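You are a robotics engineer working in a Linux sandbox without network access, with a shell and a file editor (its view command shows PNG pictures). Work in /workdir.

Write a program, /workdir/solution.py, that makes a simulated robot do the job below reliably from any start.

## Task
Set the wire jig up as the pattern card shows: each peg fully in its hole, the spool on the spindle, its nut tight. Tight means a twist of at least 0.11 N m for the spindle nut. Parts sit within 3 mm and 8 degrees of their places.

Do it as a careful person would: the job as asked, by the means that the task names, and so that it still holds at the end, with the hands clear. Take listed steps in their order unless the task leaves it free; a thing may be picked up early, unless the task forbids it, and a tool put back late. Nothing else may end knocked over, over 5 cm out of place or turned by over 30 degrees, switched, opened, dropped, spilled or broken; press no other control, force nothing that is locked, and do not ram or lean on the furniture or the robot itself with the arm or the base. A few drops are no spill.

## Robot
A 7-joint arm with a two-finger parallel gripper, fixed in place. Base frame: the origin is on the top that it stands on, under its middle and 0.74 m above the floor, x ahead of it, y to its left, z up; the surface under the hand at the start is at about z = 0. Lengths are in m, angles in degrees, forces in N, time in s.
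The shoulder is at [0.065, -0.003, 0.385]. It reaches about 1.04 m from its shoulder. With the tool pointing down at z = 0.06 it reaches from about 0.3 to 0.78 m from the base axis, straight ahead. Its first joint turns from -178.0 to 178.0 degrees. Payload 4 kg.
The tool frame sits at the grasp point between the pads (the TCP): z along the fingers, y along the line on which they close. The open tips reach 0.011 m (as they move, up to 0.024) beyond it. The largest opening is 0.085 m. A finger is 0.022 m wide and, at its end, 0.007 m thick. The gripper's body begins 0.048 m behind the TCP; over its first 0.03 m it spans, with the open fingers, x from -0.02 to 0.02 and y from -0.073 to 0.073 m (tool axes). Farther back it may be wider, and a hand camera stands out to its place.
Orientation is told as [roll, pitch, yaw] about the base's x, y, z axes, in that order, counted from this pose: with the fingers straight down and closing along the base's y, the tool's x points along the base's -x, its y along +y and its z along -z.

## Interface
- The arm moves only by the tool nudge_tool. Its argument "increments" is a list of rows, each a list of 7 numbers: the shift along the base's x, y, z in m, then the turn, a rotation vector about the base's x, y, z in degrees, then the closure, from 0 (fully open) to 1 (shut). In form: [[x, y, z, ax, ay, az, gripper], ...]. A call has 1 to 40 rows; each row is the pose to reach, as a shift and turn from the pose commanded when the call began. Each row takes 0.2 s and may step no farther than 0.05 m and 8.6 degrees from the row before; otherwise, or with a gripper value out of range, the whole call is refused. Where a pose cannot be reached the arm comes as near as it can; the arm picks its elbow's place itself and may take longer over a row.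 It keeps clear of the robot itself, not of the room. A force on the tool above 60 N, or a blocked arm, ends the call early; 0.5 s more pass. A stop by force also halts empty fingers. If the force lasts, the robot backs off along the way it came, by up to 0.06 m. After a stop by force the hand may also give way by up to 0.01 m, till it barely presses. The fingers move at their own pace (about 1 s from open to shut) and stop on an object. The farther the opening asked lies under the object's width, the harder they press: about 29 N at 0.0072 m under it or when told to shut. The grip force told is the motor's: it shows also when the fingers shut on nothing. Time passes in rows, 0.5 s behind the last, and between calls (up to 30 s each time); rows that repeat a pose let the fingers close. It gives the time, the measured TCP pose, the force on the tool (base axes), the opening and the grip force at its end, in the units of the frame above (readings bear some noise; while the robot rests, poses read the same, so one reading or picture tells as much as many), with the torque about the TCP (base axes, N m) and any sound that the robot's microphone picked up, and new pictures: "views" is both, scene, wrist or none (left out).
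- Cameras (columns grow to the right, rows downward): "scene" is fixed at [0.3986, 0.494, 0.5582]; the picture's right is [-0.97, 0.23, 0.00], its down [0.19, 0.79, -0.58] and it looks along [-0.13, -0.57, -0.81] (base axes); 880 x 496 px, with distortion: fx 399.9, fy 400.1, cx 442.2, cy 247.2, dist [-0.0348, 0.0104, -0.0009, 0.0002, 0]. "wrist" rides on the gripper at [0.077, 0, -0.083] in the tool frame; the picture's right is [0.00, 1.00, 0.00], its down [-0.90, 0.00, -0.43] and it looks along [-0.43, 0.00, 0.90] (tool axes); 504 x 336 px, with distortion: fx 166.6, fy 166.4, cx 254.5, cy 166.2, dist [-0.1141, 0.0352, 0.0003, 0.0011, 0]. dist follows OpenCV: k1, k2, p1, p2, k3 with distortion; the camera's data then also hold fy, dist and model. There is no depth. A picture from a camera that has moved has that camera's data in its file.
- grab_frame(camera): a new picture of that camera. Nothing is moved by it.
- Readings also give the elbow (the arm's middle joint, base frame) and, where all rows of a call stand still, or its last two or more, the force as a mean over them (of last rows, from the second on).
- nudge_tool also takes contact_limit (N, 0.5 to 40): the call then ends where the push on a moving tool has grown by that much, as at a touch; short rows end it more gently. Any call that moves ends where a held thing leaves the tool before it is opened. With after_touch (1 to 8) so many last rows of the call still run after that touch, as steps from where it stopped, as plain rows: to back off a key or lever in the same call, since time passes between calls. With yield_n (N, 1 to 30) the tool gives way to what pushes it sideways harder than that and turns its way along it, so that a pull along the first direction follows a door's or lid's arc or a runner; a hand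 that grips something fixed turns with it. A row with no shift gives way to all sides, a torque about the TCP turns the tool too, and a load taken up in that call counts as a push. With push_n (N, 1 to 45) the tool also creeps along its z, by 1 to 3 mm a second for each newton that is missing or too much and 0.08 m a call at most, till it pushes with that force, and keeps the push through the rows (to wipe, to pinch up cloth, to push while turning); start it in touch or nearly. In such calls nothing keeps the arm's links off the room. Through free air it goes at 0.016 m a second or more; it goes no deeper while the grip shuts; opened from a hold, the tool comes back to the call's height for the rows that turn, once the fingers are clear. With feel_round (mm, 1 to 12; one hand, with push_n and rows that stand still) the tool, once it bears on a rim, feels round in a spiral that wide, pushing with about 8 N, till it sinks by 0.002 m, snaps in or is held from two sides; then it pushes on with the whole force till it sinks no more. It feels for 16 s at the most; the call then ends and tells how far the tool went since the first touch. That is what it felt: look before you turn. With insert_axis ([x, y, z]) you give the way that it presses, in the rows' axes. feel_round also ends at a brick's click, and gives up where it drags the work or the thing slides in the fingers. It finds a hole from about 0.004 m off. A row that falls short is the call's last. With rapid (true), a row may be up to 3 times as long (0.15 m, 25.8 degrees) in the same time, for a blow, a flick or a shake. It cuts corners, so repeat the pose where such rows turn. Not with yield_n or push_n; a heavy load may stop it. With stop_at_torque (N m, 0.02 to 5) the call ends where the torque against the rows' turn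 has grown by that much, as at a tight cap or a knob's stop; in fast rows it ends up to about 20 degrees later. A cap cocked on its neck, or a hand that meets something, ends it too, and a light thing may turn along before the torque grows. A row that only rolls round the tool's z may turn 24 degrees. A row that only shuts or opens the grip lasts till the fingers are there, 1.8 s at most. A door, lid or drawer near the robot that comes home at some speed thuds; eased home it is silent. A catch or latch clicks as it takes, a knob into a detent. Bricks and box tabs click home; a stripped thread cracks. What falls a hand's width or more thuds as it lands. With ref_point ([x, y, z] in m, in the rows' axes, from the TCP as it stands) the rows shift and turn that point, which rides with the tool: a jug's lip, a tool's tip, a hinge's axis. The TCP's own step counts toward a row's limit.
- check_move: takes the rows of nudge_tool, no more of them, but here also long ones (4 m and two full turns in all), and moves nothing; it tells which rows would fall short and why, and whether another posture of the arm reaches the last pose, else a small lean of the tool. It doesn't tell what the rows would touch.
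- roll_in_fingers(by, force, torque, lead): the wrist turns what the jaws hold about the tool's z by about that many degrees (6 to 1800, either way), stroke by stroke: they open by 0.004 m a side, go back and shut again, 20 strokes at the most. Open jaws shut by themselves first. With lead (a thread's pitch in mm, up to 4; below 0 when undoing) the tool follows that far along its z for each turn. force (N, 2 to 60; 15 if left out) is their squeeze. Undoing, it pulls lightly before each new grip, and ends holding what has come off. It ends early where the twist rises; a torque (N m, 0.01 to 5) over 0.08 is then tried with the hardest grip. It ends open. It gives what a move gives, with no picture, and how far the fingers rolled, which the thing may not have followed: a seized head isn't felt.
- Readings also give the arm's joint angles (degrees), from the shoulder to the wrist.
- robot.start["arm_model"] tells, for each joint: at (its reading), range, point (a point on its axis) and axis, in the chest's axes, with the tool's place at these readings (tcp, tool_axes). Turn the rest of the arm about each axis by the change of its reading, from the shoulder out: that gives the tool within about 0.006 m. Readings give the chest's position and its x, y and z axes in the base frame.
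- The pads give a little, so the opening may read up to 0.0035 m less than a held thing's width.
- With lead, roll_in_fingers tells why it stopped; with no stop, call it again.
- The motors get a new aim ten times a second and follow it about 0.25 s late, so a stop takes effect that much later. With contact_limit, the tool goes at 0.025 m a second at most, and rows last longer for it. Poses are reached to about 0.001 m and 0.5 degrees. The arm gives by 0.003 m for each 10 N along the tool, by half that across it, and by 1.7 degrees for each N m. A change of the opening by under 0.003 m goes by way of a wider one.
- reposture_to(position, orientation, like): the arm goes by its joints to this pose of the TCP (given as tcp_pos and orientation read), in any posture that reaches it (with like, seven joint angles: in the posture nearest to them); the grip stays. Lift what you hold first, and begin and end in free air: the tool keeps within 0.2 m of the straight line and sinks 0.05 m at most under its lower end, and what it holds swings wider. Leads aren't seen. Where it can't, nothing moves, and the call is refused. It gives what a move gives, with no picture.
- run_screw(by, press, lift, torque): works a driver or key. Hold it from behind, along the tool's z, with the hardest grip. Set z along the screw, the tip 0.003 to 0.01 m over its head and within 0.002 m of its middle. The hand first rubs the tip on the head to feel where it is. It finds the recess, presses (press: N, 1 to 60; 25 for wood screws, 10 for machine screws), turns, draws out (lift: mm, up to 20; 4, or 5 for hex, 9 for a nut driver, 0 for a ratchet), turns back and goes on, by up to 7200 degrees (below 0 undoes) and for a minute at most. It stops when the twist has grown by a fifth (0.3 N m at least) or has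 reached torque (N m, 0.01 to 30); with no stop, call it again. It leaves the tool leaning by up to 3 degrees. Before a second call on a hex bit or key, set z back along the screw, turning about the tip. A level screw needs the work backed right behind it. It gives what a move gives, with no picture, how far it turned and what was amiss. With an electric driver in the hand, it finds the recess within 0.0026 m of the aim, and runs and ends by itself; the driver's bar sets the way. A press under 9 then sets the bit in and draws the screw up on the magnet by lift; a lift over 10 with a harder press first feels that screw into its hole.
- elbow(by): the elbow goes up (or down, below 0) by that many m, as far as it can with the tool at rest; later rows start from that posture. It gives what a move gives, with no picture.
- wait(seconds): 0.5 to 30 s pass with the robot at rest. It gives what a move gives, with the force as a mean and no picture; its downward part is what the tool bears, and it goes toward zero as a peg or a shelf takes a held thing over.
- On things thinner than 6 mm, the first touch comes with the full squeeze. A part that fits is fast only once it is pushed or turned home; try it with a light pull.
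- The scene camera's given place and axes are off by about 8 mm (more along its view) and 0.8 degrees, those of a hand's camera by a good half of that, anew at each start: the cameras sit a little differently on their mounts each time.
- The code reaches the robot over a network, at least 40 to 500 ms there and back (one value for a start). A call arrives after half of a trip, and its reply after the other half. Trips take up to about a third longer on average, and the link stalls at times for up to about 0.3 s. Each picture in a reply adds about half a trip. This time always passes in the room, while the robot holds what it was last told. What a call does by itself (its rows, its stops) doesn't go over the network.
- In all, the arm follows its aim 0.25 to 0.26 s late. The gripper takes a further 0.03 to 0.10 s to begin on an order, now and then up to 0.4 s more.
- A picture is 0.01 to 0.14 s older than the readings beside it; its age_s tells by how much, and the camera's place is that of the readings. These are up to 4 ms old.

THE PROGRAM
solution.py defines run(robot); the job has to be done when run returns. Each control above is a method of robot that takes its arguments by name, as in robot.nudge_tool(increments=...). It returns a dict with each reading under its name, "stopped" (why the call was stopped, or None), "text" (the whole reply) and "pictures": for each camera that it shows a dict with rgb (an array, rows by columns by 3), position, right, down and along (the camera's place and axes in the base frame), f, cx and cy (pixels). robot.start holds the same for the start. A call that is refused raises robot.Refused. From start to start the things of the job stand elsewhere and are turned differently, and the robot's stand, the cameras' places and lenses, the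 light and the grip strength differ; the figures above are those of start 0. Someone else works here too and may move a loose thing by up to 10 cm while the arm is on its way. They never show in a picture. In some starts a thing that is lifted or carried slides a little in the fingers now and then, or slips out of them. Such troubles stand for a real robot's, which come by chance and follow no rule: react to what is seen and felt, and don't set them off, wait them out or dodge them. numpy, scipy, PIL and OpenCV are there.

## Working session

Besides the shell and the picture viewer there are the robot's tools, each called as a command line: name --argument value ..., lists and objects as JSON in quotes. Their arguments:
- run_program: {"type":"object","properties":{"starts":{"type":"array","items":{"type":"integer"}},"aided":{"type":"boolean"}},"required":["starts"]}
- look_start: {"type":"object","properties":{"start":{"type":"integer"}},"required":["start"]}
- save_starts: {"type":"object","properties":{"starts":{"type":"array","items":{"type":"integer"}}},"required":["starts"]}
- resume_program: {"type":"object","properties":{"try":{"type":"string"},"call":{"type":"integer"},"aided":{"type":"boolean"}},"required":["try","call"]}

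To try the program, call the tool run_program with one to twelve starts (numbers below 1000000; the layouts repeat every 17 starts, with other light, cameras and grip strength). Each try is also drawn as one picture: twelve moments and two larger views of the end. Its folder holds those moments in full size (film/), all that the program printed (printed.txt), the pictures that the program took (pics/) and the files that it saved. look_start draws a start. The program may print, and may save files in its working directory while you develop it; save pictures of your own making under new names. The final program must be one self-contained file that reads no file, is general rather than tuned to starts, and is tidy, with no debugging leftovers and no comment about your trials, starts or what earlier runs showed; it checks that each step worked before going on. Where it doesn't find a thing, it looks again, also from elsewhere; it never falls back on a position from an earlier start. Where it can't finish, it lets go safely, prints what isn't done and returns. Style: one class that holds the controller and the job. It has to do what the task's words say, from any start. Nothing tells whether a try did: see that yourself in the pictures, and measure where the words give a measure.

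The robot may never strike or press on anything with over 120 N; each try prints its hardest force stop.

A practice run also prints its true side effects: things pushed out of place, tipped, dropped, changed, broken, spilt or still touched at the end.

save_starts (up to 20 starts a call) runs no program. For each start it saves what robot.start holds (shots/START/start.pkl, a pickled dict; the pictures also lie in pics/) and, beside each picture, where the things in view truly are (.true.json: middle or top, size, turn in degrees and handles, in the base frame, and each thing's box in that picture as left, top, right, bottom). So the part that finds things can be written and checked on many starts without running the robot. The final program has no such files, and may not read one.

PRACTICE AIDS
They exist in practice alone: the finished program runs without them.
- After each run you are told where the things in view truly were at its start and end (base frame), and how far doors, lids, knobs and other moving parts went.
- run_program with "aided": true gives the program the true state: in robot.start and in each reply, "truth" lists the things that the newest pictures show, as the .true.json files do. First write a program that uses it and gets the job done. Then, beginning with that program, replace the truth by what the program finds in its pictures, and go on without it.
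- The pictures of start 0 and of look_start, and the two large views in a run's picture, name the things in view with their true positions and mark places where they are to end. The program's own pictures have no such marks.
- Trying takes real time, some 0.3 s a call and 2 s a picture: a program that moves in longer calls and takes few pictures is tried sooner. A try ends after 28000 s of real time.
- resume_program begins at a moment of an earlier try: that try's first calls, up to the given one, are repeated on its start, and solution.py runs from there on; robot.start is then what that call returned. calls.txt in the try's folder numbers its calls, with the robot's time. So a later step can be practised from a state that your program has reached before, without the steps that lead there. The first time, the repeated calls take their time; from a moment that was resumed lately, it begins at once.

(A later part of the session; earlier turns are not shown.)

```bash
cd /workdir && cat src/p5_motion.py
```

```text
# ---------------------------------------------------------------- the robot and its job

class Setback(Exception):
    """A step did not work; the job goes on from a fresh look."""


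class JigSetter:
    def __init__(self, robot):
        self.robot, self.reading = robot, robot.start
        self.aim = self.measured()              # the pose last commanded
        self.doubt = 1.0                        # variance of that, in units of the arm's own scatter
        self.opening = WIDE
        self.mount = np.zeros(9)
        self.board = self.card = self.jig = self.held = None
        self.unchecked = None                   # the slot that is to be felt next
        self.loose, self.slots, self.rests = [], [], []
        self.stuck = set()                      # kinds of part on which no grip was found
        self.setbacks = self.searches = 0       # since a part was last fitted
        self.random = np.random.default_rng(0)
        self.clutter = 0.045                    # the height up to which something unseen may stand
        model = robot.start["arm_model"]
        chest = frame(robot.start["chest position"], np.transpose(robot.start["chest axes"]))
        joints = to_world(chest, model["point"])
        self.arm = Record(at=np.array(model["at"]), limits=np.transpose(model["range"]), joints=joints,
                          axes=unit(np.array(model["axis"]) @ chest.R.T), tool=self.measured())
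        self.shoulder = np.array([*joints[0, :2], joints[1, 2]])
        self.upper_arm, self.forearm = (np.linalg.norm(joints[k + 2] - joints[k]) for k in (1, 3))
        self.hand_length = np.linalg.norm(self.arm.tool.p - joints[5])

    # ------------------------------------------------------------ the arm

    def measured(self):
        orientation = Rotation.from_euler("xyz", self.reading["orientation"], degrees=True)
        return frame(self.reading["tcp_pos"], orientation.as_matrix() @ TOOL_DOWN)

    def posture(self, pose):
        """The elbow-up joint angles that reach a pose with some room to spare, or None."""
        wrist = pose.p - self.hand_length * pose.R[:, 2] - self.shoulder
        span, a, b = np.linalg.norm(wrist), self.upper_arm, self.forearm
        bend = np.degrees(np.arccos(np.clip((span ** 2 - a * a - b * b) / (2 * a * b), -1, 1)))
        if not 14 < bend < 141:
            return None
        lean = angle(wrist, UP) - np.degrees(np.arcsin(b * np.sin(np.radians(bend)) / span))
        heading = np.degrees(np.arctan2(wrist[1], wrist[0]))
        M = (turn(heading * UP) @ turn([0, lean + bend, 0])).T @ pose.R * [-1, -1, 1]
        fold = angle(M[:, 2], UP)
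        first, last = -np.degrees([np.arctan2(M[1, 2], M[0, 2]), np.arctan2(M[2, 1], -M[2, 0])])
        if abs(first) > 110:
            first, fold, last = first % 360 - 180, -fold, last % 360 - 180
        if abs(fold) > 110 or abs(last) > 160 or abs(self.polar(pose)[5]) > 155:
            return None
        angles = np.array([heading, lean, 0.0, bend, first, fold, last])
        return angles.tolist() if self.arm_clear(angles) else None

    def skeleton(self, angles):
        """The joints' places and axes, and the tool's pose, at the given joint angles."""
        moved, joints, axes = frame(np.zeros(3), np.eye(3)), [], []
        for joint, axis, change in zip(self.arm.joints, self.arm.axes, angles - self.arm.at):
            joints.append(to_world(moved, joint))
            axes.append(moved.R @ axis)
            moved.R = moved.R @ turn(axis * change)
            moved.p = joints[-1] - moved.R @ joint
        return np.array(joints), np.array(axes), frame(to_world(moved, self.arm.tool.p), moved.R @ self.arm.tool.R)

    def arm_clear(self, angles):
        """Whether joint angles are within range and keep the links off the card and the walls."""
        if np.any(angles < self.arm.limits[0] + 3) or np.any(angles > self.arm.limits[1] - 3):
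            return False
        joints = self.skeleton(angles)[0]
        line = np.vstack([np.linspace(joints[k], joints[k + 2], 12) for k in (1, 3)])
        solids = stand_solids()[2:] + (self.background() if self.board else [])
        return clearance(line[2:], solids, far=0.1) > LINK_RADIUS

    def track(self, poses, angles=None):
        """The joint angles after following poses with the least motion; None if that won't do."""
        angles = np.array(angles or self.reading["joint angles"], float)
        for pose in poses:
            for _ in range(3):
                joints, axes, tool = self.skeleton(angles)
                jacobian = np.hstack([np.cross(axes, tool.p - joints), axes]).T
                error = np.r_[pose.p - tool.p, np.radians(turn_between(tool.R, pose.R))]
                angles += np.degrees(jacobian.T @ np.linalg.solve(jacobian @ jacobian.T + 1e-4 * np.eye(6), error))
            if np.linalg.norm(error) > 0.003 or not self.arm_clear(angles):
                return None
        return angles.tolist()

    def polar(self, pose):
        """Radius, heading, height, two tilts and spin; the spin is 0 with the camera outward."""
        x, y, _ = pose.p - self.shoulder
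        heading = np.degrees(np.arctan2(y, x))
        R = turn(-heading * UP) @ pose.R
        tilt = unit(np.cross(-UP, R[:, 2])) * angle(-UP, R[:, 2])
        camera_side = turn(-tilt) @ R[:, 0]
        return np.array([np.hypot(x, y), heading, pose.p[2], *tilt[:2],
                         np.degrees(np.arctan2(camera_side[1], camera_side[0]))])

    def from_polar(self, values):
        radius, heading, height, tilt_x, tilt_y, spin = values
        outward = turn(heading * UP)
        return frame(self.shoulder * [1, 1, 0] + outward[:, 0] * radius + height * UP,
                     outward @ turn([tilt_x, tilt_y, 0]) @ turn(spin * UP) * [1, -1, -1])

    def background(self):
        """The walls and the card or, until that is found, all the room where it may stand."""
        card = card_solid(self.card) if self.card else box(self.board, (-0.35, 0.13, 0), (0.35, WALLS[1], 0.27))
        return wall_solids(self.board) + [card]

    def fixtures(self):
        if not self.board:
            return []
        return board_solids(self.board) + self.background() + (jig_solids(self.jig) if self.jig else [])

    def seated(self, slot):
        return Record(kind=slot.kind, p=to_world(self.jig, slot.place), axis=-self.jig.R[:, 2], margin=0.002, score=1.0)

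    def fitted(self, but=None):
        return [self.seated(slot) for slot in self.slots if slot is not but and (slot.filled or slot is self.unchecked)]

    def obstacles(self, but=None):
        parts = [part for part in self.loose if part is not but and part.score >= LIKELY] + self.fitted(but)
        return stand_solids() + self.fixtures() + [s for part in parts for s in part_solids(part, part.margin)]

    def surroundings(self):
        """The obstacles, and a layer over the bench that the hand stays out of while it travels."""
        return self.obstacles() + [box(frame(np.zeros(3), np.eye(3)), (-2, -2, -1), (2, 2, self.clutter))]

    def room(self, pose, solids):
        """The clearance of the hand as it is now, and of the part that it carries, at a pose."""
        points = hand_points(round(self.reading["gripper_width"], 3)) + ((part_points(self.held),) if self.held else ())
        return clearance(to_world(pose, np.vstack(points)), solids)

    def rows(self, poses):
        closure = float(np.clip(1 - self.opening / WIDE, 0, 1))
        return [[*map(float, pose.p - self.aim.p), *map(float, turn_between(self.aim.R, pose.R)), closure]
                for pose in poses]

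    def send(self, poses, **options):
        """Runs poses as the rows of one call and keeps track of the pose commanded."""
        self.reading = self.robot.nudge_tool(increments=self.rows(poses), **options)
        stopped, now = self.reading["stopped"], self.measured()
        if stopped and "row's line" in stopped:
            way = unit(poses[-1].p - self.aim.p)
            self.aim, self.doubt = frame(self.aim.p + way * (way @ (now.p - self.aim.p)), self.aim.R), self.doubt + 0.3
        elif stopped:
            self.aim, self.doubt = now, 0.3
        elif "push_n" in options:
            self.aim, self.doubt = now, 50.0
        else:
            self.aim = poses[-1]
        if self.held and not self.gripping(self.held):
            kind, self.held = self.held.kind, None
            raise Setback(f"the {kind} left the fingers")
        return stopped

    def gripping(self, grip):
        return -0.006 < self.reading["gripper_width"] - grip.width < 0.003

    def settle(self):
        """In free air the measured pose tells where the commanded one lies."""
        now, self.doubt = self.measured(), self.doubt + 0.01
        gain = self.doubt / (self.doubt + 1)
        self.aim = frame(self.aim.p + gain * (now.p - self.aim.p),
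                         turn(gain * turn_between(self.aim.R, now.R)) @ self.aim.R)
        self.doubt *= 1 - gain

    def line(self, p, step=0.012, **options):
        """Moves straight to a place; returns why it stopped early, or None."""
        step = max(step, np.linalg.norm(p - self.aim.p) / 39)
        return self.send(between(self.aim, frame(p, self.aim.R), step), **options)

    def set_fingers(self, opening):
        self.opening = float(np.clip(opening, 0, WIDE))
        self.send([self.aim])

    def route(self, start, goal, height):
        """The poses of three legs: up to a height (if not above it), round the base, and down to the goal."""
        ends = self.polar(start), self.polar(goal)
        corners = [v + max(height - v[2], 0) * np.array([-0.3 * (v[0] > 0.68), 0, 1, 0, 0, 0]) for v in ends]
        dense = [self.from_polar(values) for values in np.linspace(*corners, 9)]
        count = int(np.ceil(8 * max(rows_needed(a, b) for a, b in zip(dense, dense[1:]))))
        return (between(start, dense[0]) if height > ends[0][2] else [],
                [self.from_polar(values) for values in np.linspace(*corners, count + 1)[1:]],
                between(dense[-1], goal) if height > ends[1][2] else [])

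    def route_clear(self, poses, solids):
        """Whether the hand keeps its distance on a route; it may come closer where the ends do."""
        ends = [(self.room(end, solids), end.p) for end in (self.aim, poses[-1])]
        halfway = [frame((a.p + b.p) / 2, b.R) for a, b in zip([self.aim] + poses, poses)]
        return all(self.room(pose, solids) + 0.002 > min([0.02] + [room + 0.15 * np.linalg.norm(pose.p - p) for room, p in ends])
                   for pose in poses + halfway)

    def trackable(self, poses, angles=None):
        """Whether the arm can follow poses and end with its wrist well within its range."""
        angles = self.track(poses, angles)
        return bool(angles) and abs(angles[4]) < 130 and abs(angles[6]) < 166

    def glide_to(self, goal):
        """Goes to a pose by the lowest clear route that needs no change of posture; tells whether it got there."""
        solids = self.surroundings()
        for height in ROUTE_HEIGHTS:
            poses = sum(self.route(self.aim, goal, height), [])
            if self.trackable(poses) and self.route_clear(poses, solids):
                return self.follow(poses)
        return False

    def swing_to(self, goal):
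        """Goes to a pose with a change of posture in free air; tells whether it got there."""
        solids, posture = self.surroundings(), self.posture(goal)
        for height in ROUTE_HEIGHTS[3:] if posture else ():
            rise, sweep, fall = self.route(self.aim, goal, height)
            first, last = self.track(rise), self.track(fall[::-1] + sweep[-1:], posture)
            if first and last and all(map(self.arm_clear, np.linspace(first, last, 12))):
                swing = [self.skeleton(angles)[2] for angles in np.linspace(first, last, 24)]
                if min(pose.p[2] for pose in swing) > 0.15 and self.route_clear(rise + swing + sweep[-1:] + fall, solids):
                    return self.follow(rise) and self.reposture(sweep[-1], last) and self.follow(fall)
        return False

    def follow(self, poses):
        """Runs a route in as few calls as the rows' limits allow; tells whether it got there."""
        while poses:
            count = 1
            while count < min(40, len(poses)) and np.linalg.norm(turn_between(self.aim.R, poses[count].R)) < 100:
                count += 1
            if self.send(poses[:count]):
                return False
            poses = poses[count:]
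        self.settle()
        return True

    def reposture(self, pose, angles, splits=2):
        """Takes a pose by way of the joints, near the given angles; a swing too wide for one call is split."""
        orientation = Rotation.from_matrix(pose.R @ TOOL_DOWN).as_euler("xyz", degrees=True).tolist()
        try:
            self.reading = self.robot.reposture_to(position=pose.p.tolist(), orientation=orientation, like=angles)
        except self.robot.Refused:
            way = np.linspace(self.reading["joint angles"], angles, 13)
            poses, solids = [self.skeleton(step)[2] for step in way], self.surroundings()
            clear = all(map(self.arm_clear, way[1:])) and min(self.room(step, solids) for step in poses) > 0.025
            return (splits > 0 and clear and self.reposture(poses[6], way[6].tolist(), splits - 1)
                    and self.reposture(pose, angles, splits - 1))
        self.aim, self.doubt = (self.measured(), 1.0) if self.reading["stopped"] else (pose, 0.0)
        return not self.reading["stopped"]

    def unwind(self, spin=0.0):
        """Rises above the card's height and takes the arm's plain posture in front of the board."""
        self.line(self.aim.p + UP * np.clip(HIGH - self.aim.p[2], 0, 0.12), step=0.04)
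        middle = to_world(self.board, [0, -0.08, 0]) if self.board else self.aim.p
        for place in (self.aim.p, middle):
            radius, heading = self.polar(frame(place, self.aim.R))[:2]
            home = self.from_polar([np.clip(radius, 0.38, 0.55), heading, HIGH, 0, 0, spin])
            if self.track(between(self.aim, frame(home.p, self.aim.R))):
                self.line(home.p, step=0.04)
        return self.reposture(home, self.posture(home))

    def reach(self, poses):
        """Goes to the first of a few poses that it can get to in the simplest way; returns that pose or None."""
        if abs(self.reading["joint angles"][2]) > 20:
            self.reading = self.robot.elbow(by=0.3)
        goals = []
        for goal in islice(poses, 8):
            goals.append(goal)
            if self.glide_to(goal):
                return goal
        for goal in goals[:4]:
            if self.swing_to(goal):
                return goal
        for goal in goals[:2]:
            if self.unwind(self.polar(goal)[5]) and (self.glide_to(goal) or self.swing_to(goal)):
                return goal
        return None

    # ------------------------------------------------------------ looking

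    def snap(self):
        picture = self.robot.grab_frame(camera="wrist")["pictures"]["wrist"]
        return make_view(picture, self.mount, self.reading["gripper_width"])

    def viewpoints(self, target, distances, spots, slants, unlike=(), axis=-UP):
        """Poses that show a target at one of the picture's spots, the handiest first.

        The line of sight keeps within `slants` of the axis and differs from those in `unlike`.
        """
        now, heading = self.polar(self.aim), self.polar(frame(target, self.aim.R))[1]
        settings = [now[3:]] + [(tilt * np.cos(a), tilt * np.sin(a), spin) for tilt in (0, 15, 30, 45)
                                for a in np.radians(range(0, 360 if tilt else 1, 45)) for spin in range(-135, 136, 27)]
        options = []
        for setting in settings:
            R = self.from_polar([0, heading, 0, *setting]).R
            effort = np.linalg.norm(setting - now[3:]) / 60 + np.hypot(*setting[:2]) / 100
            for ahead, aside in spots:
                ray = R @ unit(np.array([-np.tan(np.radians(ahead)), np.tan(np.radians(aside)), 1]))
                novelty = min([angle(ray, other) for other in unlike], default=60)
                if slants[0] <= angle(ray, axis) <= slants[1] and novelty > 22:
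                    options += [(effort - min(novelty, 55) / 20 + 3 * distance / distances[0],
                                 target - ray * distance - R @ CAMERA, R) for distance in distances]
        solids, screens = self.surroundings(), [solid for solid in self.fixtures() if gap_to(solid, target) > 0.002]
        for _, p, R in sorted(options, key=lambda option: option[0]):
            pose = frame(p, R)
            if (self.posture(pose) and not hidden(to_world(pose, CAMERA), target, screens)
                    and self.room(pose, solids) > 0.018):
                yield pose

    def looks(self, target, count, distances, spots, slants, axis=-UP):
        """Yields pictures of a target from up to `count` different sides."""
        rays = []
        while len(rays) < count and self.reach(self.viewpoints(target, distances, spots, slants, rays, axis)):
            view = self.snap()
            rays.append(unit(target - view.p))
            yield view
```

```bash
cd /workdir && sed -n 1,280p src/p6_job.py
```

```text
    def find_fixtures(self):
        """Finds the board, the jig and the card, calibrates the hand camera and reads the pattern."""
        overview = [make_view(self.robot.start["pictures"]["scene"])]
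        self.board = find_board(overview)
        self.unwind(90 * np.sign(self.polar(self.aim)[5]))
        for heading in (0, 45, -45):
            if not self.board and self.reach([self.from_polar([0.4, heading, HIGH, 0, 0, 0])]):
                overview.append(self.snap())
                self.board = find_board(overview[1:])
        if not self.board:
            raise Setback("the parts board was not found")
        overview = list(self.looks(self.board.p, 2, (0.42,), [(7, 0), (0, 0)], (0, 30)))
        self.board = find_board(overview, self.board) or self.board
        self.search_jig(overview)
        pattern, card_view = self.read_pattern()
        self.calibrate()
        self.board = find_board([remount(view, self.mount) for view in overview], self.board) or self.board
        self.card = find_card(remount(card_view, self.mount), self.board) or self.card
        self.slots = make_slots(pattern)

    def read_pattern(self):
        """Reads the card from one side after another until two pictures agree."""
        patterns = []
        for slant in (30, 40, 50, 55):
            guess = self.card or card_frame(self.board, -0.06, 0.22, 0)
            for view in self.looks(guess.p, 3, (0.28, 0.32, 0.36), [(13, 0)], (0, slant), -guess.R[:, 2]):
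                card = find_card(view, self.board)
                self.card, pattern = card or self.card, card and read_card(view, card)
                if pattern and pattern in patterns:
                    return pattern, view
                patterns.append(pattern)
        raise Setback("the pattern card could not be read")

    def screens(self):
        """The things that may hide holes of the jig from the camera."""
        parts = self.fitted() + ([self.carried()] if self.held else [])
        return stand_solids()[:1] + [solid for part in parts for solid in part_solids(part)]

    def search_jig(self, views=()):
        """Finds the jig anywhere near the board, from high up."""
        for view in chain(views, self.looks(self.board.p, 4, (0.38, 0.42), [(7, 0), (0, 0)], (0, 35))):
            found = find_jig(view, raised(self.board, UP * (BOARD_TOP + JIG_HEIGHT)), 0.3, range(0, 360, 5))
            if found:
                self.jig = found[0]
                return
        raise Setback("the jig was not found")

    def jig_sightings(self, count, slants):
        """Yields sightings of the jig's holes in close pictures, and keeps its frame up to date."""
        for view in self.looks(self.jig.p + UP * 0.001, count, (0.16, 0.18, 0.2), [(8, 0)], slants):
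            found = find_jig(view, self.jig, 0.02, [0], self.screens())
            if found:
                self.jig = found[0]
                yield found[1]

    def locate_jig(self, glimpse=None):
        """Measures the jig anew. A picture taken in passing will do if it shows it about where it was."""
        found = glimpse and find_jig(glimpse, self.jig, 0.02, [0], self.screens())
        if found and np.linalg.norm(to_world(found[0], SPINDLE) - to_world(self.jig, SPINDLE)) < 0.004:
            self.jig = found[0]
            return
        for _ in range(2):
            if next(self.jig_sightings(2, (0, 30)), None):
                return
            self.search_jig()
        raise Setback("the jig could not be measured")

    def calibrate(self):
        """Fits the hand camera's mount and lens to the jig's holes, seen from several sides."""
        for _ in range(3):
            sightings = list(self.jig_sightings(1, (0, 12))) + list(self.jig_sightings(4, (25, 42)))
            if len(sightings) >= 3:
                jig, mount, _ = fit_dots(sightings, self.jig, self.mount)
                sightings = [(view, *measure_dots(view, jig, JIG_PITCH, 0.0045)) for view, _, _ in sightings]
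                if min(len(places) for _, places, _ in sightings) >= 14:
                    jig, mount, errors = fit_dots(sightings, jig, mount)
                    if max(errors) < 0.6:
                        self.jig, self.mount = jig, mount
                        return
            self.search_jig()
        raise Setback("the hand camera could not be calibrated")

    def supports(self):
        return board_solids(self.board) + jig_solids(self.jig)

    def backdrops(self, with_jig=True):
        """The things whose colours could be taken for those of a part."""
        fitted = [solid for part in self.fitted() for solid in part_solids(part)]
        return self.background() + jig_solids(self.jig)[:2 * with_jig] + stand_solids()[:2] + fitted

    def missing(self):
        return [slot.kind for slot in self.slots if not slot.filled]

    def survey(self, wide=False):
        """Looks the bench over for loose parts: round the board or, from higher up, all of it."""
        self.set_fingers(WIDE)
        low, high = ((-0.62, -0.33), (0.66, 0.36)) if wide else ((-0.47, -0.30), (0.47, 0.24))
        rows, distances = ((-0.24, -0.07, 0.10), (0.29, 0.33, 0.37)) if wide else ((-0.14, 0.09), (0.24, 0.28, 0.33))
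        columns = np.linspace(-0.45, 0.45, 6) if wide else np.linspace(-0.30, 0.30, 5)
        views = []
        for y in rows:
            for x in columns * -np.sign(to_local(self.board, self.aim.p)[0] + 1e-9):
                views += self.looks(to_world(self.board, [x, y, 0.04]), 1, distances, [(11, 0), (0, 0)], (0, 35))
        found = spot_parts(views, self.board, low, high, self.backdrops(), self.supports()) if views else []
        self.loose = [part for kind in SHAPES
                      for part in [part for part in found if part.kind == kind][:self.missing().count(kind) + 2]]
        self.clutter = 0.030

    def survey_jig(self):
        """Looks for parts that have landed on the jig: coloured ones show on it, a white one covers holes."""
        sightings = list(self.jig_sightings(3, (10, 35)))
        if len(sightings) < 2:
            return
        views, open_holes = [view for view, _, _ in sightings], np.vstack([places for _, places, _ in sightings])
        guesses = spot_parts(views, raised(self.jig, -0.012 * UP), (-0.085, -0.085), (0.15, 0.085),
                             self.backdrops(with_jig=False), self.supports())
        guesses += [Record(kind="large former", p=to_world(self.jig, hole + 0.014 * UP)) for hole in GRID * JIG_PITCH
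                    if np.linalg.norm(open_holes - hole, axis=1).min() > 0.001]
        for guess in guesses:
            if guess.kind in self.missing() and not any(overlap(guess, part) for part in self.fitted()):
                part = fit_part(guess, views, self.supports(), self.backdrops(), spread=0.006)
                if part.score > 0.45 and not any(overlap(part, other) for other in self.fitted() + self.loose):
                    self.loose.append(part)

    def inspect(self, rough):
        """Measures a part and its neighbours from close by; returns the part, or None if it is not there."""
        self.set_fingers(WIDE)
        spots = [(22, 0), (18, 30), (18, -30), (-8, 28), (-8, -28), (0, 0)]
        views = list(self.looks(rough.p, 3, (0.125, 0.145, 0.17, 0.2), spots, (15, 48)))
        self.loose = [part for part in self.loose if part is not rough]
        if len(views) < 2:
            return None
        patch, measured = frame(rough.p * [1, 1, 0], np.eye(3)), []
        guesses = spot_parts(views, patch, (-0.08, -0.08), (0.08, 0.08), self.backdrops(), self.supports())
        guesses = [guess for guess in guesses if np.linalg.norm(guess.p - rough.p) < 0.055]
        at_jig = any(gap_to(solid, rough.p) < 0.03 for solid in jig_solids(self.jig))
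        if at_jig and all(guess.kind != rough.kind for guess in guesses):
            guesses.append(rough)
        guesses += [Record(kind=kind, p=guess.p) for guess in guesses for kind in set(self.missing()) - {guess.kind}
                    if PAINT[kind] == PAINT[guess.kind] and guess.score < 0.6 and overlap(guess, rough)]
        parts = [fit_part(guess, views, self.supports(), self.backdrops()) for guess in guesses]
        for part in sorted(parts, key=lambda part: -part.score):
            if part.score > 0.5 and not any(overlap(part, other) for other in measured + self.fitted()):
                measured.append(part)
        self.loose = measured + [old for old in self.loose if not any(
            PAINT[old.kind] == PAINT[part.kind] and np.linalg.norm(old.p - part.p) < 0.02 for part in measured)]
        same = [part for part in measured if part.kind == rough.kind]
        return min(same, key=lambda part: np.linalg.norm(part.p - rough.p), default=None)

    # ------------------------------------------------------------ planning

    def open_spots(self, kind):
        """The empty slots for a kind of part, placed in the base frame."""
        slots = [slot for slot in self.slots if slot.kind == kind and not slot.filled]
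        for slot in slots:
            slot.p, slot.R = to_world(self.jig, slot.place), self.jig.R
        return slots

    def rest_spots(self, part):
        """A free and handy place on the table, with the ways in which a part can rest there for a new grip."""
        places = to_world(self.board, mesh(np.arange(-0.3, 0.31, 0.02), (-0.15, -0.18, -0.21), [0.015]))
        free = np.min([gap_to(solid, places) for solid in self.obstacles(but=part)]
                      + [np.linalg.norm(places - used, axis=1) for used in self.rests[-2:]], axis=0)
        span = np.linalg.norm((places - self.shoulder)[:, :2], axis=1)
        place = places[np.argmax(np.minimum(free, 0.06) - 0.15 * np.abs(span - 0.5)
                                 - 0.02 * np.linalg.norm(places - part.p, axis=1))] * [1, 1, 0]
        pieces = SHAPES[part.kind]
        floors = {0: pieces[-1][2], 90: pieces[0][0], 180: -pieces[0][1]}
        return [make_spot(None, part.kind, floors[tilt], p=place + UP * floors[tilt], R=np.eye(3), tilt=tilt)
                for tilt in ((90, 180) if part.kind in PEGS else (0, 90, 180))]

    def placings(self, held, spot, solids, least, start=None):
        """Yields hand poses that bring a held part home to a spot with `least` clearance, the handiest first.

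        A part is best laid across the arm's reach: the hand can then lean towards either of its ends.
        """
        def effort(pose):
            outward = abs(pose.R @ held.axis @ unit((spot.p - self.shoulder) * [1, 1, 0])) * (spot.tilt == 90)
            return abs(self.polar(pose)[5] - spin) + 300 * outward + 30 * self.setbacks * self.random.random()

        lean, short = lean_for(held, spot), max(overreach(held, held.p, spot), 0)
        if abs(lean) > spot.lean + 3 or short > spot.spare + 0.003:
            return
        up, spin, tight = spot.R[:, 2], self.polar(start or self.aim)[5], []
        turns = [spot.R @ turn(yaw * UP) @ TOOL_DOWN @ turn([0, lean, 0]) for yaw in range(0, 360, 15)]
        for pose in sorted((frame(spot.p - R @ held.p, R) for R in turns), key=effort):
            room = min(fits(raised(pose, up * (short + lift)), held.width + 2 * SIDE_GAP, solids) + gain
                       for lift, gain in ((0.004, 0), (0.02, 0), (0, 0.004)))
            if room > least and self.posture(pose) and self.posture(raised(pose, up * self.hover(spot))):
                if room > 0.0045:
                    yield pose
                else:
                    tight.append(pose)
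        yield from tight

    def hover(self, spot):
        """How far above its place a carried part is clear of the pegs and the spindle."""
        return spot.entry + 0.032 if spot.name else 0.065

    def plan_pick(self, part, spot):
        """The best grip on a part with which it can be taken to a spot, or None."""
        solids, spin = self.obstacles(but=part), self.polar(self.aim)[5]
        nearby = [solid for solid in solids if gap_to(solid, part.p) < 0.06]
        options = []
        for R, skew in hand_turns(part, awkward=spot.tilt == 90):
            grip = grip_for(part, R, skew)
            lean, tilt = abs(lean_for(grip, spot)), angle(R[:, 2], -UP)
            if lean < spot.lean and grip.opening < WIDE:
                cost = ((3 * lean / spot.lean) ** 2 + (tilt / 22) ** 2 + 8 * abs(R[2, 1]) + abs(skew) / 4 + 6 * grip.by_ends
                        + abs(self.polar(frame(part.p, R))[5] - spin) / 120 + self.setbacks * self.random.random())
                options.append((cost, R, grip))
        plans, placeable = [], {}
        for cost, R, grip in sorted(options, key=lambda option: option[0]):
            place = self.posture(frame(part.p - R[:, 2] * 0.02, R)) and best_place(grip, part, R, spot, nearby)
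            if not place:
                continue
            grip.p, way = place[1], unit(UP - R[:, 1] * R[2, 1])
            grip.pose = frame(part.p - R @ grip.p, R)
            grip.above = raised(grip.pose, way * max(0.075 - part.p[2], 0.045) / way[2])
            room = [fits(raised(grip.pose, way * lift), grip.opening, solids) for lift in (0, 0.008, 0.02, 0.04)]
            if min(room) < 0.0008 or not self.posture(grip.pose) or not self.posture(grip.above):
                continue
            key = tuple(np.round(np.r_[grip.p * 500, grip.axis * 20, lean_for(grip, spot)]))
            if key not in placeable:
                placeable[key] = next(self.placings(grip, spot, solids, 0.003), None)
            if placeable[key]:
                plans.append((cost - place[0] - 300 * min(*room[1:], 0.008), grip))
                if len(plans) == 20:
                    break
        grips = [grip for _, grip in sorted(plans, key=lambda plan: plan[0])]
        return next(chain((grip for grip in grips if self.carries_low(grip, spot, solids)), grips), None)

    def carries_low(self, grip, spot, solids):
        """Whether a part can go from its pick to a spot close over the bench, with no change of posture."""
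        goals = (raised(pose, spot.R[:, 2] * self.hover(spot))
                 for pose in islice(self.placings(grip, spot, solids, 0.003, grip.above), 8))
        return any(self.trackable(sum(self.route(grip.above, goal, 0.1), []), self.posture(grip.above)) for goal in goals)

    def plan_shove(self, part):
        """The poses from and to which the shut fingers can push a part into the open, and its shift; or None."""
        solids, points, tips = self.obstacles(but=part), part_points(part), hand_points(0.0)[0]
        floor, outward = points[:, 2].min(), unit((part.p - self.shoulder) * [1, 1, 0])
        ring = tube(width_of(part.kind) / 2 + 0.035, 0, 0, 0.006) + part.p * [1, 1, 0] + UP * (floor + 0.004)
        pushes = []
        for way in (turn(heading * UP) @ self.board.R[:, 0] for heading in range(0, 360, 15)):
            for length in takewhile(lambda length: clearance(points + way * length + UP * 0.005, solids) > -0.002,
                                    np.arange(0.01, 0.16, 0.01)):
                cramped = np.mean(np.min([gap_to(solid, ring + way * length) - solid.margin for solid in solids], axis=0) < 0)
                span = np.linalg.norm((part.p + way * length - self.shoulder)[:2])
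                pushes.append((cramped + 2 * abs(length - 0.03) + 3 * max(abs(span - 0.5) - 0.2, 0)
                               + 0.02 * self.setbacks * self.random.random(), way, length))
        for _, way, length in sorted(pushes, key=lambda push: push[0])[:60]:
            side = np.cross(UP, way)
            for tilt, yaw, aside in product((0, -20, 20, -40, 40), range(0, 360, 90), (0, 0.004, -0.004, 0.008, -0.008)):
                R = turn(tilt * np.cross(outward, UP)) @ np.c_[way, side, UP] @ turn(yaw * UP) @ TOOL_DOWN
                low = (tips @ R.T)[tips @ R[2] < np.min(tips @ R[2]) + np.ptp(points[:, 2])]
                start = frame(way * (np.min(points @ way) - np.max(low @ way) - 0.004) + UP * (floor + 0.003 - low[:, 2].min())
                              + side * (part.p @ side - np.mean(low @ side) + aside), R)
                path = [raised(start, UP * lift) for lift in (0.06, 0.03, 0.015, 0)] + between(
                    start, raised(start, way * (length + 0.004)), 0.012)
                if all(map(self.posture, (path[0], start, path[-1]))) and all(fits(pose, 0.0, solids) > 0.001 for pose in path):
                    return start, path[-1], way * length
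        return None

    # ------------------------------------------------------------ handling

    def carried(self):
        """The held part in the base frame."""
        hand = self.measured()
        return Record(kind=self.held.kind, p=to_world(hand, self.held.p), axis=hand.R @ self.held.axis)

    def touch(self, goal, slow, force=3.0):
        """Goes straight on until it bears on something, the last stretch slowly; tells how far short it is."""
        way, length = unit(goal - self.aim.p), np.linalg.norm(goal - self.aim.p)
        left = np.r_[np.linspace(length, slow, 10)[1:] if length > slow else [], np.linspace(min(slow, length), 0, int(slow / 0.002) + 2)[1:]]
        self.send([frame(goal - way * rest, self.aim.R) for rest in left], contact_limit=force)
        return (goal - self.measured().p) @ way

    def pick(self, part, grip):
        """Grips a part as planned and lifts it."""
```

```bash
cd /workdir && sed -n 280,545p src/p6_job.py; cat dev/trace.py dev/nutonly.py dev/ed.py dev/brief.sh
```

```text
        """Grips a part as planned and lifts it."""
        self.set_fingers(grip.opening)
        if not self.reach([grip.above]):
            raise Setback(f"no way to the {part.kind}")
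        if seen_at(part, [self.snap()], self.backdrops()) < 0.3:
            raise Setback(f"the {part.kind} is no longer where it was")
        if self.touch(grip.pose.p, 0.008) > 0.003:
            raise Setback(f"the fingers met something beside the {part.kind}")
        self.set_fingers(0)
        if not self.gripping(grip):
            raise Setback(f"the fingers missed the {part.kind}")
        grip.p[::2] = to_local(self.measured(), part.p)[::2]
        self.held, self.loose = grip, [other for other in self.loose if other is not part]
        self.line(grip.above.p)

    def shove(self, part):
        """Pushes a part that can't be gripped where it is to a more open place."""
        plan = self.plan_shove(part)
        self.set_fingers(0)
        if plan and self.reach([raised(plan[0], UP * 0.06)]):
            start, end, shift = plan
            if self.touch(start.p, 0.012) < 0.003:
                left = self.touch(end.p, 0.002, force=5.0)
                part.p, part.margin = part.p + shift - unit(shift) * left, ROUGH
                self.line(self.aim.p - unit(shift) * 0.003)
            self.line(self.aim.p + UP * 0.06)

    def let_go(self, up, distance):
        """Opens the fingers a little and draws them back."""
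        width, self.held = self.held.width, None
        self.set_fingers(width + 2 * SIDE_GAP)
        self.line(self.aim.p + up * distance)
        self.settle()

    def bring(self, spot):
        """Carries the held part over a spot; returns the hand's pose for setting it down, or None."""
        lift = spot.R[:, 2] * self.hover(spot)
        above = self.reach(raised(pose, lift) for pose in self.placings(self.held, spot, self.obstacles(), 0.0015))
        return above and raised(above, -lift)

    def set_down(self):
        """Puts the held part on a free place of the table."""
        for spot in self.rest_spots(self.carried()):
            pose = self.bring(spot)
            if pose:
                self.touch(pose.p - UP * 0.006, 0.014, force=2.0)
                break
        else:
            self.touch(self.aim.p - UP * min(self.aim.p[2], 0.3), 0.02)
        part = self.carried()
        self.loose.append(Record(**vars(part), margin=ROUGH, score=1.0))
        self.rests.append(part.p)
        self.let_go(UP, 0.06)

    def line_up(self, slot):
        """Holds the part over a slot, checking by sight where both are; tells whether it got there."""
        for _ in range(3):
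            self.open_spots(slot.kind)
            planned = slot.p
            if not self.bring(slot):
                return False
            hand, view = self.aim, self.snap()
            slide = slide_of(self.carried(), view, [hand.R @ self.held.down, -UP]) @ hand.R
            self.held.p = self.held.p + slide * [1, 0, 1]
            self.locate_jig(view)
            self.open_spots(slot.kind)
            if np.linalg.norm(slot.p - planned) < 0.004:
                return bool(self.bring(slot)) if self.aim is not hand or slide.any() else True
        return False

    def insert(self, slot):
        """Feels the held part into a slot and keeps hold of it; tells whether it is in."""
        for spiral in (3, 5, 7):
            if not self.line_up(slot):
                return False
            down, home = -slot.R[:, 2], slot.p - self.aim.R @ self.held.p
            self.line(home - down * (slot.entry + 0.012), contact_limit=3.0)
            self.settle()
            if self.touch(home + down * 0.004, slot.entry + 0.012) > slot.entry + 0.015:
                self.line(self.aim.p - down * 0.02)
                self.unchecked = slot if slot.kind != "nut" else None
                return False
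            for feeling in (False, True):
                if feeling:
                    self.send([self.aim] * 3, push_n=8, feel_round=spiral, insert_axis=down.tolist())
                if (home - self.measured().p) @ down < slot.rest + min((slot.entry - slot.rest) / 2, 0.006):
                    return True
            self.line(home - down * self.hover(slot))
            self.settle()
        return False

    def screw_down(self, grip, height):
        """Runs the nut down by about a height in strokes about the spindle; tells whether it came tight."""
        def turned(degrees, sunk):
            R = turn(-degrees * up)
            return frame(middle + R @ (start.p - middle) - up * min(sunk, height), R @ start.R)

        def free(degrees):
            return self.posture(turned(degrees, height)) and fits(turned(degrees, 0), opening, solids) > 0.002

        start, up, opening, solids = self.aim, self.jig.R[:, 2], grip.width + 2 * SIDE_GAP, self.obstacles()
        middle, self.held = to_world(start, grip.p), None
        first, last = (sign * 5 * len(list(takewhile(free, sign * np.arange(5, 50, 5)))) for sign in (-1, 1))
        sunk, stops = 0.0, 0
        while stops < 2 and sunk < height + 0.0025 and last - first >= 20:
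            self.set_fingers(opening)
            now = turn_between(self.aim.R, start.R) @ up
            self.send([turned(degrees, sunk) for degrees in np.linspace(now, first, int((now - first) / 7) + 2)[1:]])
            self.set_fingers(0)
            if not self.gripping(grip):
                break
            stroke = [turned(first + step, sunk + step / 360 * NUT_LEAD) for step in range(5, last - first + 1, 5)]
            stopped = self.send(stroke, stop_at_torque=NUT_TORQUE)
            stops = stops + 1 if stopped else 0
            sunk += turn_between(self.aim.R, turned(first, 0).R) @ up / 360 * NUT_LEAD
        self.set_fingers(opening)
        self.line(self.aim.p + up * 0.04)
        return stops == 2

    def tighten(self, slot):
        """Screws the nut, which is held on the spindle's tip, home; tells whether it is down and tight."""
        grip, height = self.held, slot.rest
        for _ in range(4):
            tight, height = self.screw_down(grip, height), self.press_home(slot)
            if tight and SEATED[0] < height < SEATED[1]:
                return True
            if not SEATED[0] < height < slot.entry:
                return False
            self.locate_jig()
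            self.open_spots(slot.kind)
            self.set_fingers(grip.opening)
            height, up = max(height, 0), self.jig.R[:, 2]
            above = self.reach(raised(pose, up * 0.04) for pose in self.placings(grip, slot, self.obstacles(), 0.0015))
            if not above or self.touch(above.p + up * (height - 0.04), 0.012) > 0.003:
                return False
        return False

    def press_home(self, slot, force=3.0):
        """Presses on a part in its slot from above; tells how much too high it stands (inf if unknown)."""
        opening, up = {"spool": 0.040, "nut": 0.012}.get(slot.kind, 0.0), self.jig.R[:, 2]
        radius, top, _ = SHAPES[slot.kind][0]
        self.set_fingers(opening)
        spin, poses = self.polar(self.aim)[5], []
        for lean, yaw in product((0, 10, -10, 20, -20), range(0, 360, 10)):
            R = self.jig.R @ turn(yaw * UP) @ TOOL_DOWN @ turn([0, lean, 0])
            height = 0.03 - top + min(radius, PAD_HALF) * np.tan(np.radians(abs(lean)))
            pose = frame(to_world(self.jig, slot.place) + up * height - R[:, 2] * fingertip(opening), R)
            poses.append((40 * abs(lean) + abs(self.polar(pose)[5] - spin), pose))
        solids = self.obstacles(but=slot)
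        above = self.reach(pose for _, pose in sorted(poses, key=lambda entry: entry[0])
                           if self.posture(pose) and self.room(raised(pose, -up * 0.035), solids) > 0)
        if not above:
            return np.inf
        height = self.touch(above.p - up * 0.04, 0.025, force) - 0.010
        self.line(above.p)
        self.settle()
        return height

    def is_seated(self, slot):
        """Whether a part is felt to be fully home; in doubt the jig is measured anew for a firmer press."""
        if not SEATED[0] < self.press_home(slot) < SEATED[1]:
            self.locate_jig()
            return SEATED[0] < self.press_home(slot, force=7.0) < SEATED[1]
        return True

    def fit(self, part):
        """Takes a measured part to its slot or, where no grip allows that, sets it down in a better way."""
        for spot in self.open_spots(part.kind) + self.rest_spots(part):
            grip = self.plan_pick(part, spot)
            if grip:
                break
        else:
            if part.kind in self.stuck:
                self.shove(part)
            self.stuck.add(part.kind)
            part.score = LIKELY
            raise Setback(f"no grip was found on the {part.kind}")
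        self.pick(part, grip)
        if not spot.name:
            self.set_down()
            self.setbacks += 1
            return
        if not self.insert(spot):
            raise Setback(f"{spot.name}: it did not go in")
        if spot.kind == "nut":
            spot.filled = self.tighten(spot)
            if not spot.filled:
                raise Setback("the nut did not come tight")
        else:
            self.let_go(spot.R[:, 2], 0.04)
            self.unchecked = spot

    def check(self):
        """Makes sure of the part that was last let go in its slot; if it isn't there, looks for it nearby."""
        slot = self.unchecked
        slot.filled, self.unchecked = self.is_seated(slot), None
        if slot.filled:
            self.setbacks = self.searches = 0
            self.stuck.clear()
        else:
            self.survey_jig()
            raise Setback(f"{slot.name}: it does not sit as it should")

    def recover(self):
        """Gets the hand empty and clear of the parts."""
        with suppress(Setback):
            if self.held:
                self.line(self.aim.p + UP * np.clip(0.1 - self.aim.p[2], 0, 0.06))
                self.set_down()
        self.set_fingers(min(self.reading["gripper_width"] + 0.01, WIDE))
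        self.line(self.aim.p + UP * np.clip(0.13 - self.aim.p[2], 0, 0.12))

    # ------------------------------------------------------------ the job

    def review(self):
        """Looks the finished jig over, and feels for every part that doesn't show plainly."""
        self.set_fingers(WIDE)
        self.locate_jig()
        views = list(self.looks(to_world(self.jig, [0.03, 0, 0.02]), 3, (0.17, 0.2, 0.23), [(12, 0)], (10, 35)))
        for slot in self.slots:
            if not views or seen_at(self.seated(slot), views, []) < 0.3:
                slot.filled = self.is_seated(slot)

    def step(self):
        """Does the next piece of the job; tells whether there is more to do."""
        if not self.slots:
            self.find_fixtures()
            self.survey()
        if self.unchecked:
            self.check()
        if not self.missing():
            self.review()
            return bool(self.missing())
        kinds = set(self.missing()) & set(PEGS) or self.missing()[:1]
        candidates = [part for part in self.loose if part.kind in kinds] or [
            part for part in self.loose if part.margin == ROUGH and PAINT[part.kind] in map(PAINT.get, kinds)]
        if candidates:
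            part = self.inspect(max(candidates, key=lambda part: part.score))
            if part and part.kind in kinds:
                self.fit(part)
        else:
            self.locate_jig()
            self.survey(wide=self.searches % 2 == 1)
            if not any(part.kind in kinds and part.score > LIKELY for part in self.loose):
                self.survey_jig()
            self.searches += 1
        return self.searches < 7 and self.setbacks < PATIENCE

    def run(self):
        for _ in range(90):
            try:
                if not self.step():
                    break
            except (Setback, self.robot.Refused) as setback:
                print(f"Setback: {setback}.")
                self.setbacks += 1
                self.recover()
                if self.setbacks >= PATIENCE:
                    break
        self.recover()
        undone = [slot.name for slot in self.slots if not slot.filled] if self.slots else ["everything"]
        print("Not done: " + "; ".join(undone) if undone else "The jig is set up as the card shows.")


def run(robot):
    JigSetter(robot).run()


import pickle, time, traceback
LOG=open('log.txt','w')
np.set_printoptions(precision=4,suppress=True,linewidth=200)
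def P(*a): print(*[str(x).replace('np.float64','') for x in a],file=LOG,flush=True)
def mm(v): return np.round(np.array(v)*1000,1)
NAMES={'copper spool':'spool','spindle nut':'nut'}
def run(robot):
    J=JigSetter(robot); t0=time.time(); snaps=[]; stack=[]; last={'truth':[]}
    def centre(p): sh=SHAPES[p.kind]; return p.p+p.axis*(sh[0][1]+sh[-1][2])/2
    def versus(p):
        T=[t for t in last['truth'] or [] if NAMES.get(t['name'],t['name'])==p.kind]
        if not T: return '-'
        t=min(T,key=lambda t:np.linalg.norm(centre(p)-t['centre']))
        return 'err %s tilt %.0f/%s'%(mm(centre(p)-t['centre']),angle(p.axis,-UP),t['tilt'])
    def brief(x):
        if isinstance(x,Record):
            if hasattr(x,'name'): return str(x.name or 'tilt%d'%x.tilt)
            if hasattr(x,'kind'): return '%s%s %.2f'%(x.kind,mm(x.p),getattr(x,'score',0))
            if hasattr(x,'R'): return 'pose%s%s'%(mm(x.p),np.round(J.polar(x)[3:]))
        if isinstance(x,float): return '%.4f'%x
        return str(x)[:60] if isinstance(x,(str,bool,int,np.bool_,type(None))) else '.'
    def wrap(name):
        f=getattr(J,name)
        def g(*a,**k):
            stack.append(name); t=time.time()
            P(' '*len(stack)+'>',name,*[brief(x) for x in a],'@%.0f/%.0f'%(J.reading['clock'],t-t0))
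            try: r=f(*a,**k)
            except Setback as e: P(' '*len(stack)+'!',name,e); stack.pop(); raise
            extra=''
            if name=='inspect' and r: extra=versus(r)
            if name=='pick': extra='held %s pitch %.0f w %.4f'%(mm(J.held.p),pitch_of(J.held.axis),J.reading['gripper_width'])
            if name=='survey': extra=' '.join('%s%.2f'%(p.kind[0],p.score) for p in J.loose)
            if name in('calibrate','locate_jig','search_jig'):
                T=[t for t in last['truth'] or [] if t['name']=='wire jig']
                extra='%s %s'%(mm(J.jig.p),T and mm(to_world(J.jig,[.0335,0,0])-T[0]['centre']))+(str(np.round(J.mount*[1e3,1e3,1e3,1,1,1,100,1,1],1)) if name=='calibrate' else '')
            if name=='touch': extra='F %s'%J.reading['ft_force']
            if name=='find_fixtures': extra=[s.name[0]+s.name[-2:] for s in J.slots]
            if r is not None or extra: P(' '*len(stack)+'<',name,brief(r),extra,'%.0fs'%(time.time()-t))
            stack.pop(); return r
        setattr(J,name,g)
    for n in 'find_fixtures read_pattern search_jig locate_jig calibrate survey inspect plan_pick pick touch set_down insert screw_down press_home recover unwind bring review survey_jig tighten is_seated line_up shove swing_to'.split():
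        if hasattr(J,n): wrap(n)
    def tool(name):
        f=getattr(robot,name)
        def g(**k):
            try: r=f(**k)
            except robot.Refused as e: P(' '*len(stack),'  * REFUSED',name,str(e)[:200]); raise
            if name=='grab_frame':
                last['truth']=r.get('truth'); pic=dict(r['pictures'][k['camera']])
                pic['rgb']=cv2.imencode('.png',np.asarray(pic['rgb'],np.uint8))[1]
                snaps.append(dict(stack=list(stack),cam=k['camera'],pic=pic,truth=r.get('truth'),width=J.reading['gripper_width'],hand=J.measured(),held=J.held and Record(**vars(J.held)),jig=J.jig,mount=J.mount,filled=[s.filled for s in J.slots],clock=J.reading['clock']))
                if J.held: P(' '*len(stack),'  snap',len(snaps)-1,'in hand',versus(J.carried()))
                elif stack[-1:]==['pick']: P(' '*len(stack),'  snap',len(snaps)-1)
            elif name!='nudge_tool' or 'push_n' in k or (r['stopped'] and "row's line" not in r['stopped']):
                P(' '*len(stack),'  *',name,{a:b for a,b in k.items() if a in('feel_round','by')},mm(r['tcp_pos']),'F',r['ft_force'],'q',np.round(r['joint angles']),r['stopped'],*[(a,b) for a,b in r.items() if a not in robot.start and a not in('truth',"joints allow a turn about the tool's z of")])
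            return r
        setattr(robot,name,g)
    for n in('nudge_tool','grab_frame','reposture_to','elbow','roll_in_fingers'): tool(n)
    global seen_at
    sa=seen_at
    def seen_at(*a):
        r=sa(*a); P(' '*len(stack),'  seen_at %.2f'%r,a[0].kind); return r
    global slide_of,label_side
    so,ls=slide_of,label_side
    def slide_of(*a):
        r=so(*a)
        if r.any(): P(' '*len(stack),'  SLIDE',mm(r))
        return r
    def label_side(*a):
        r=ls(*a); P(' '*len(stack),'  label %.2f'%(r*a[1][2])); return r
    if 'inject' in globals(): inject(J,robot,P)
    try: J.run()
    except Exception: print(traceback.format_exc()[-500:]); P(traceback.format_exc())
    P('END',J.reading['clock'],round(time.time()-t0))
    pickle.dump(dict(snaps=snaps,board=J.board,card=J.card,jig=J.jig,mount=J.mount,slots=J.slots),open('log.pkl','wb'))
def inject(J,robot,P):
    ff=J.find_fixtures
    def g():
        ff(); J.slots=J.slots[-2:]
    J.find_fixtures=g
    nt=robot.nudge_tool
    def n(**k):
        r=nt(**k)
        if 'stop_at_torque' in k: P('      stroke',len(k['increments']),mm(r['tcp_pos']),'F',r['ft_force'],'M',r['moment'],'w',r['gripper_width'],r['stopped'],r.get('heard'))
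        return r
    robot.nudge_tool=n
def sub(path, pairs):
    s=open(path).read()
    for a,b in pairs:
        assert s.count(a)==1,(path,a,s.count(a))
        s=s.replace(a,b)
    open(path,'w').write(s)
def cut(path,a,b,new):
    s=open(path).read(); i=s.index(a); j=s.index(b,i) if b else len(s); open(path,'w').write(s[:i]+new+s[j:])
P0,P1,P2,P3,P4,P5,P6=['/workdir/src/p%s.py'%n for n in '0_head 1_geometry 2_scene 3_parts 4_grips 5_motion 6_job'.split()]
#!/bin/bash
# condensed log
grep -v -E '^ *> (touch|bring|locate_jig|plan_pick|press_home|unwind)|elbow \{|snap [0-9]+$|< (bring|locate_jig|plan_pick|unwind|press_home True|insert True)|> inspect' $1/log.txt | sed -e 's/q \[[^]]*\]//' -e 's/  */ /g' -e 's/; the commanded pose is now the measured one//' -e "s/('mean force'[^)]*)//" -e 's/stopped in row 3: it sank and bears again, or is held from two sides/SANK/' -e 's/the tool went since the first touch/went/'| cut -c1-${2:-150}
```

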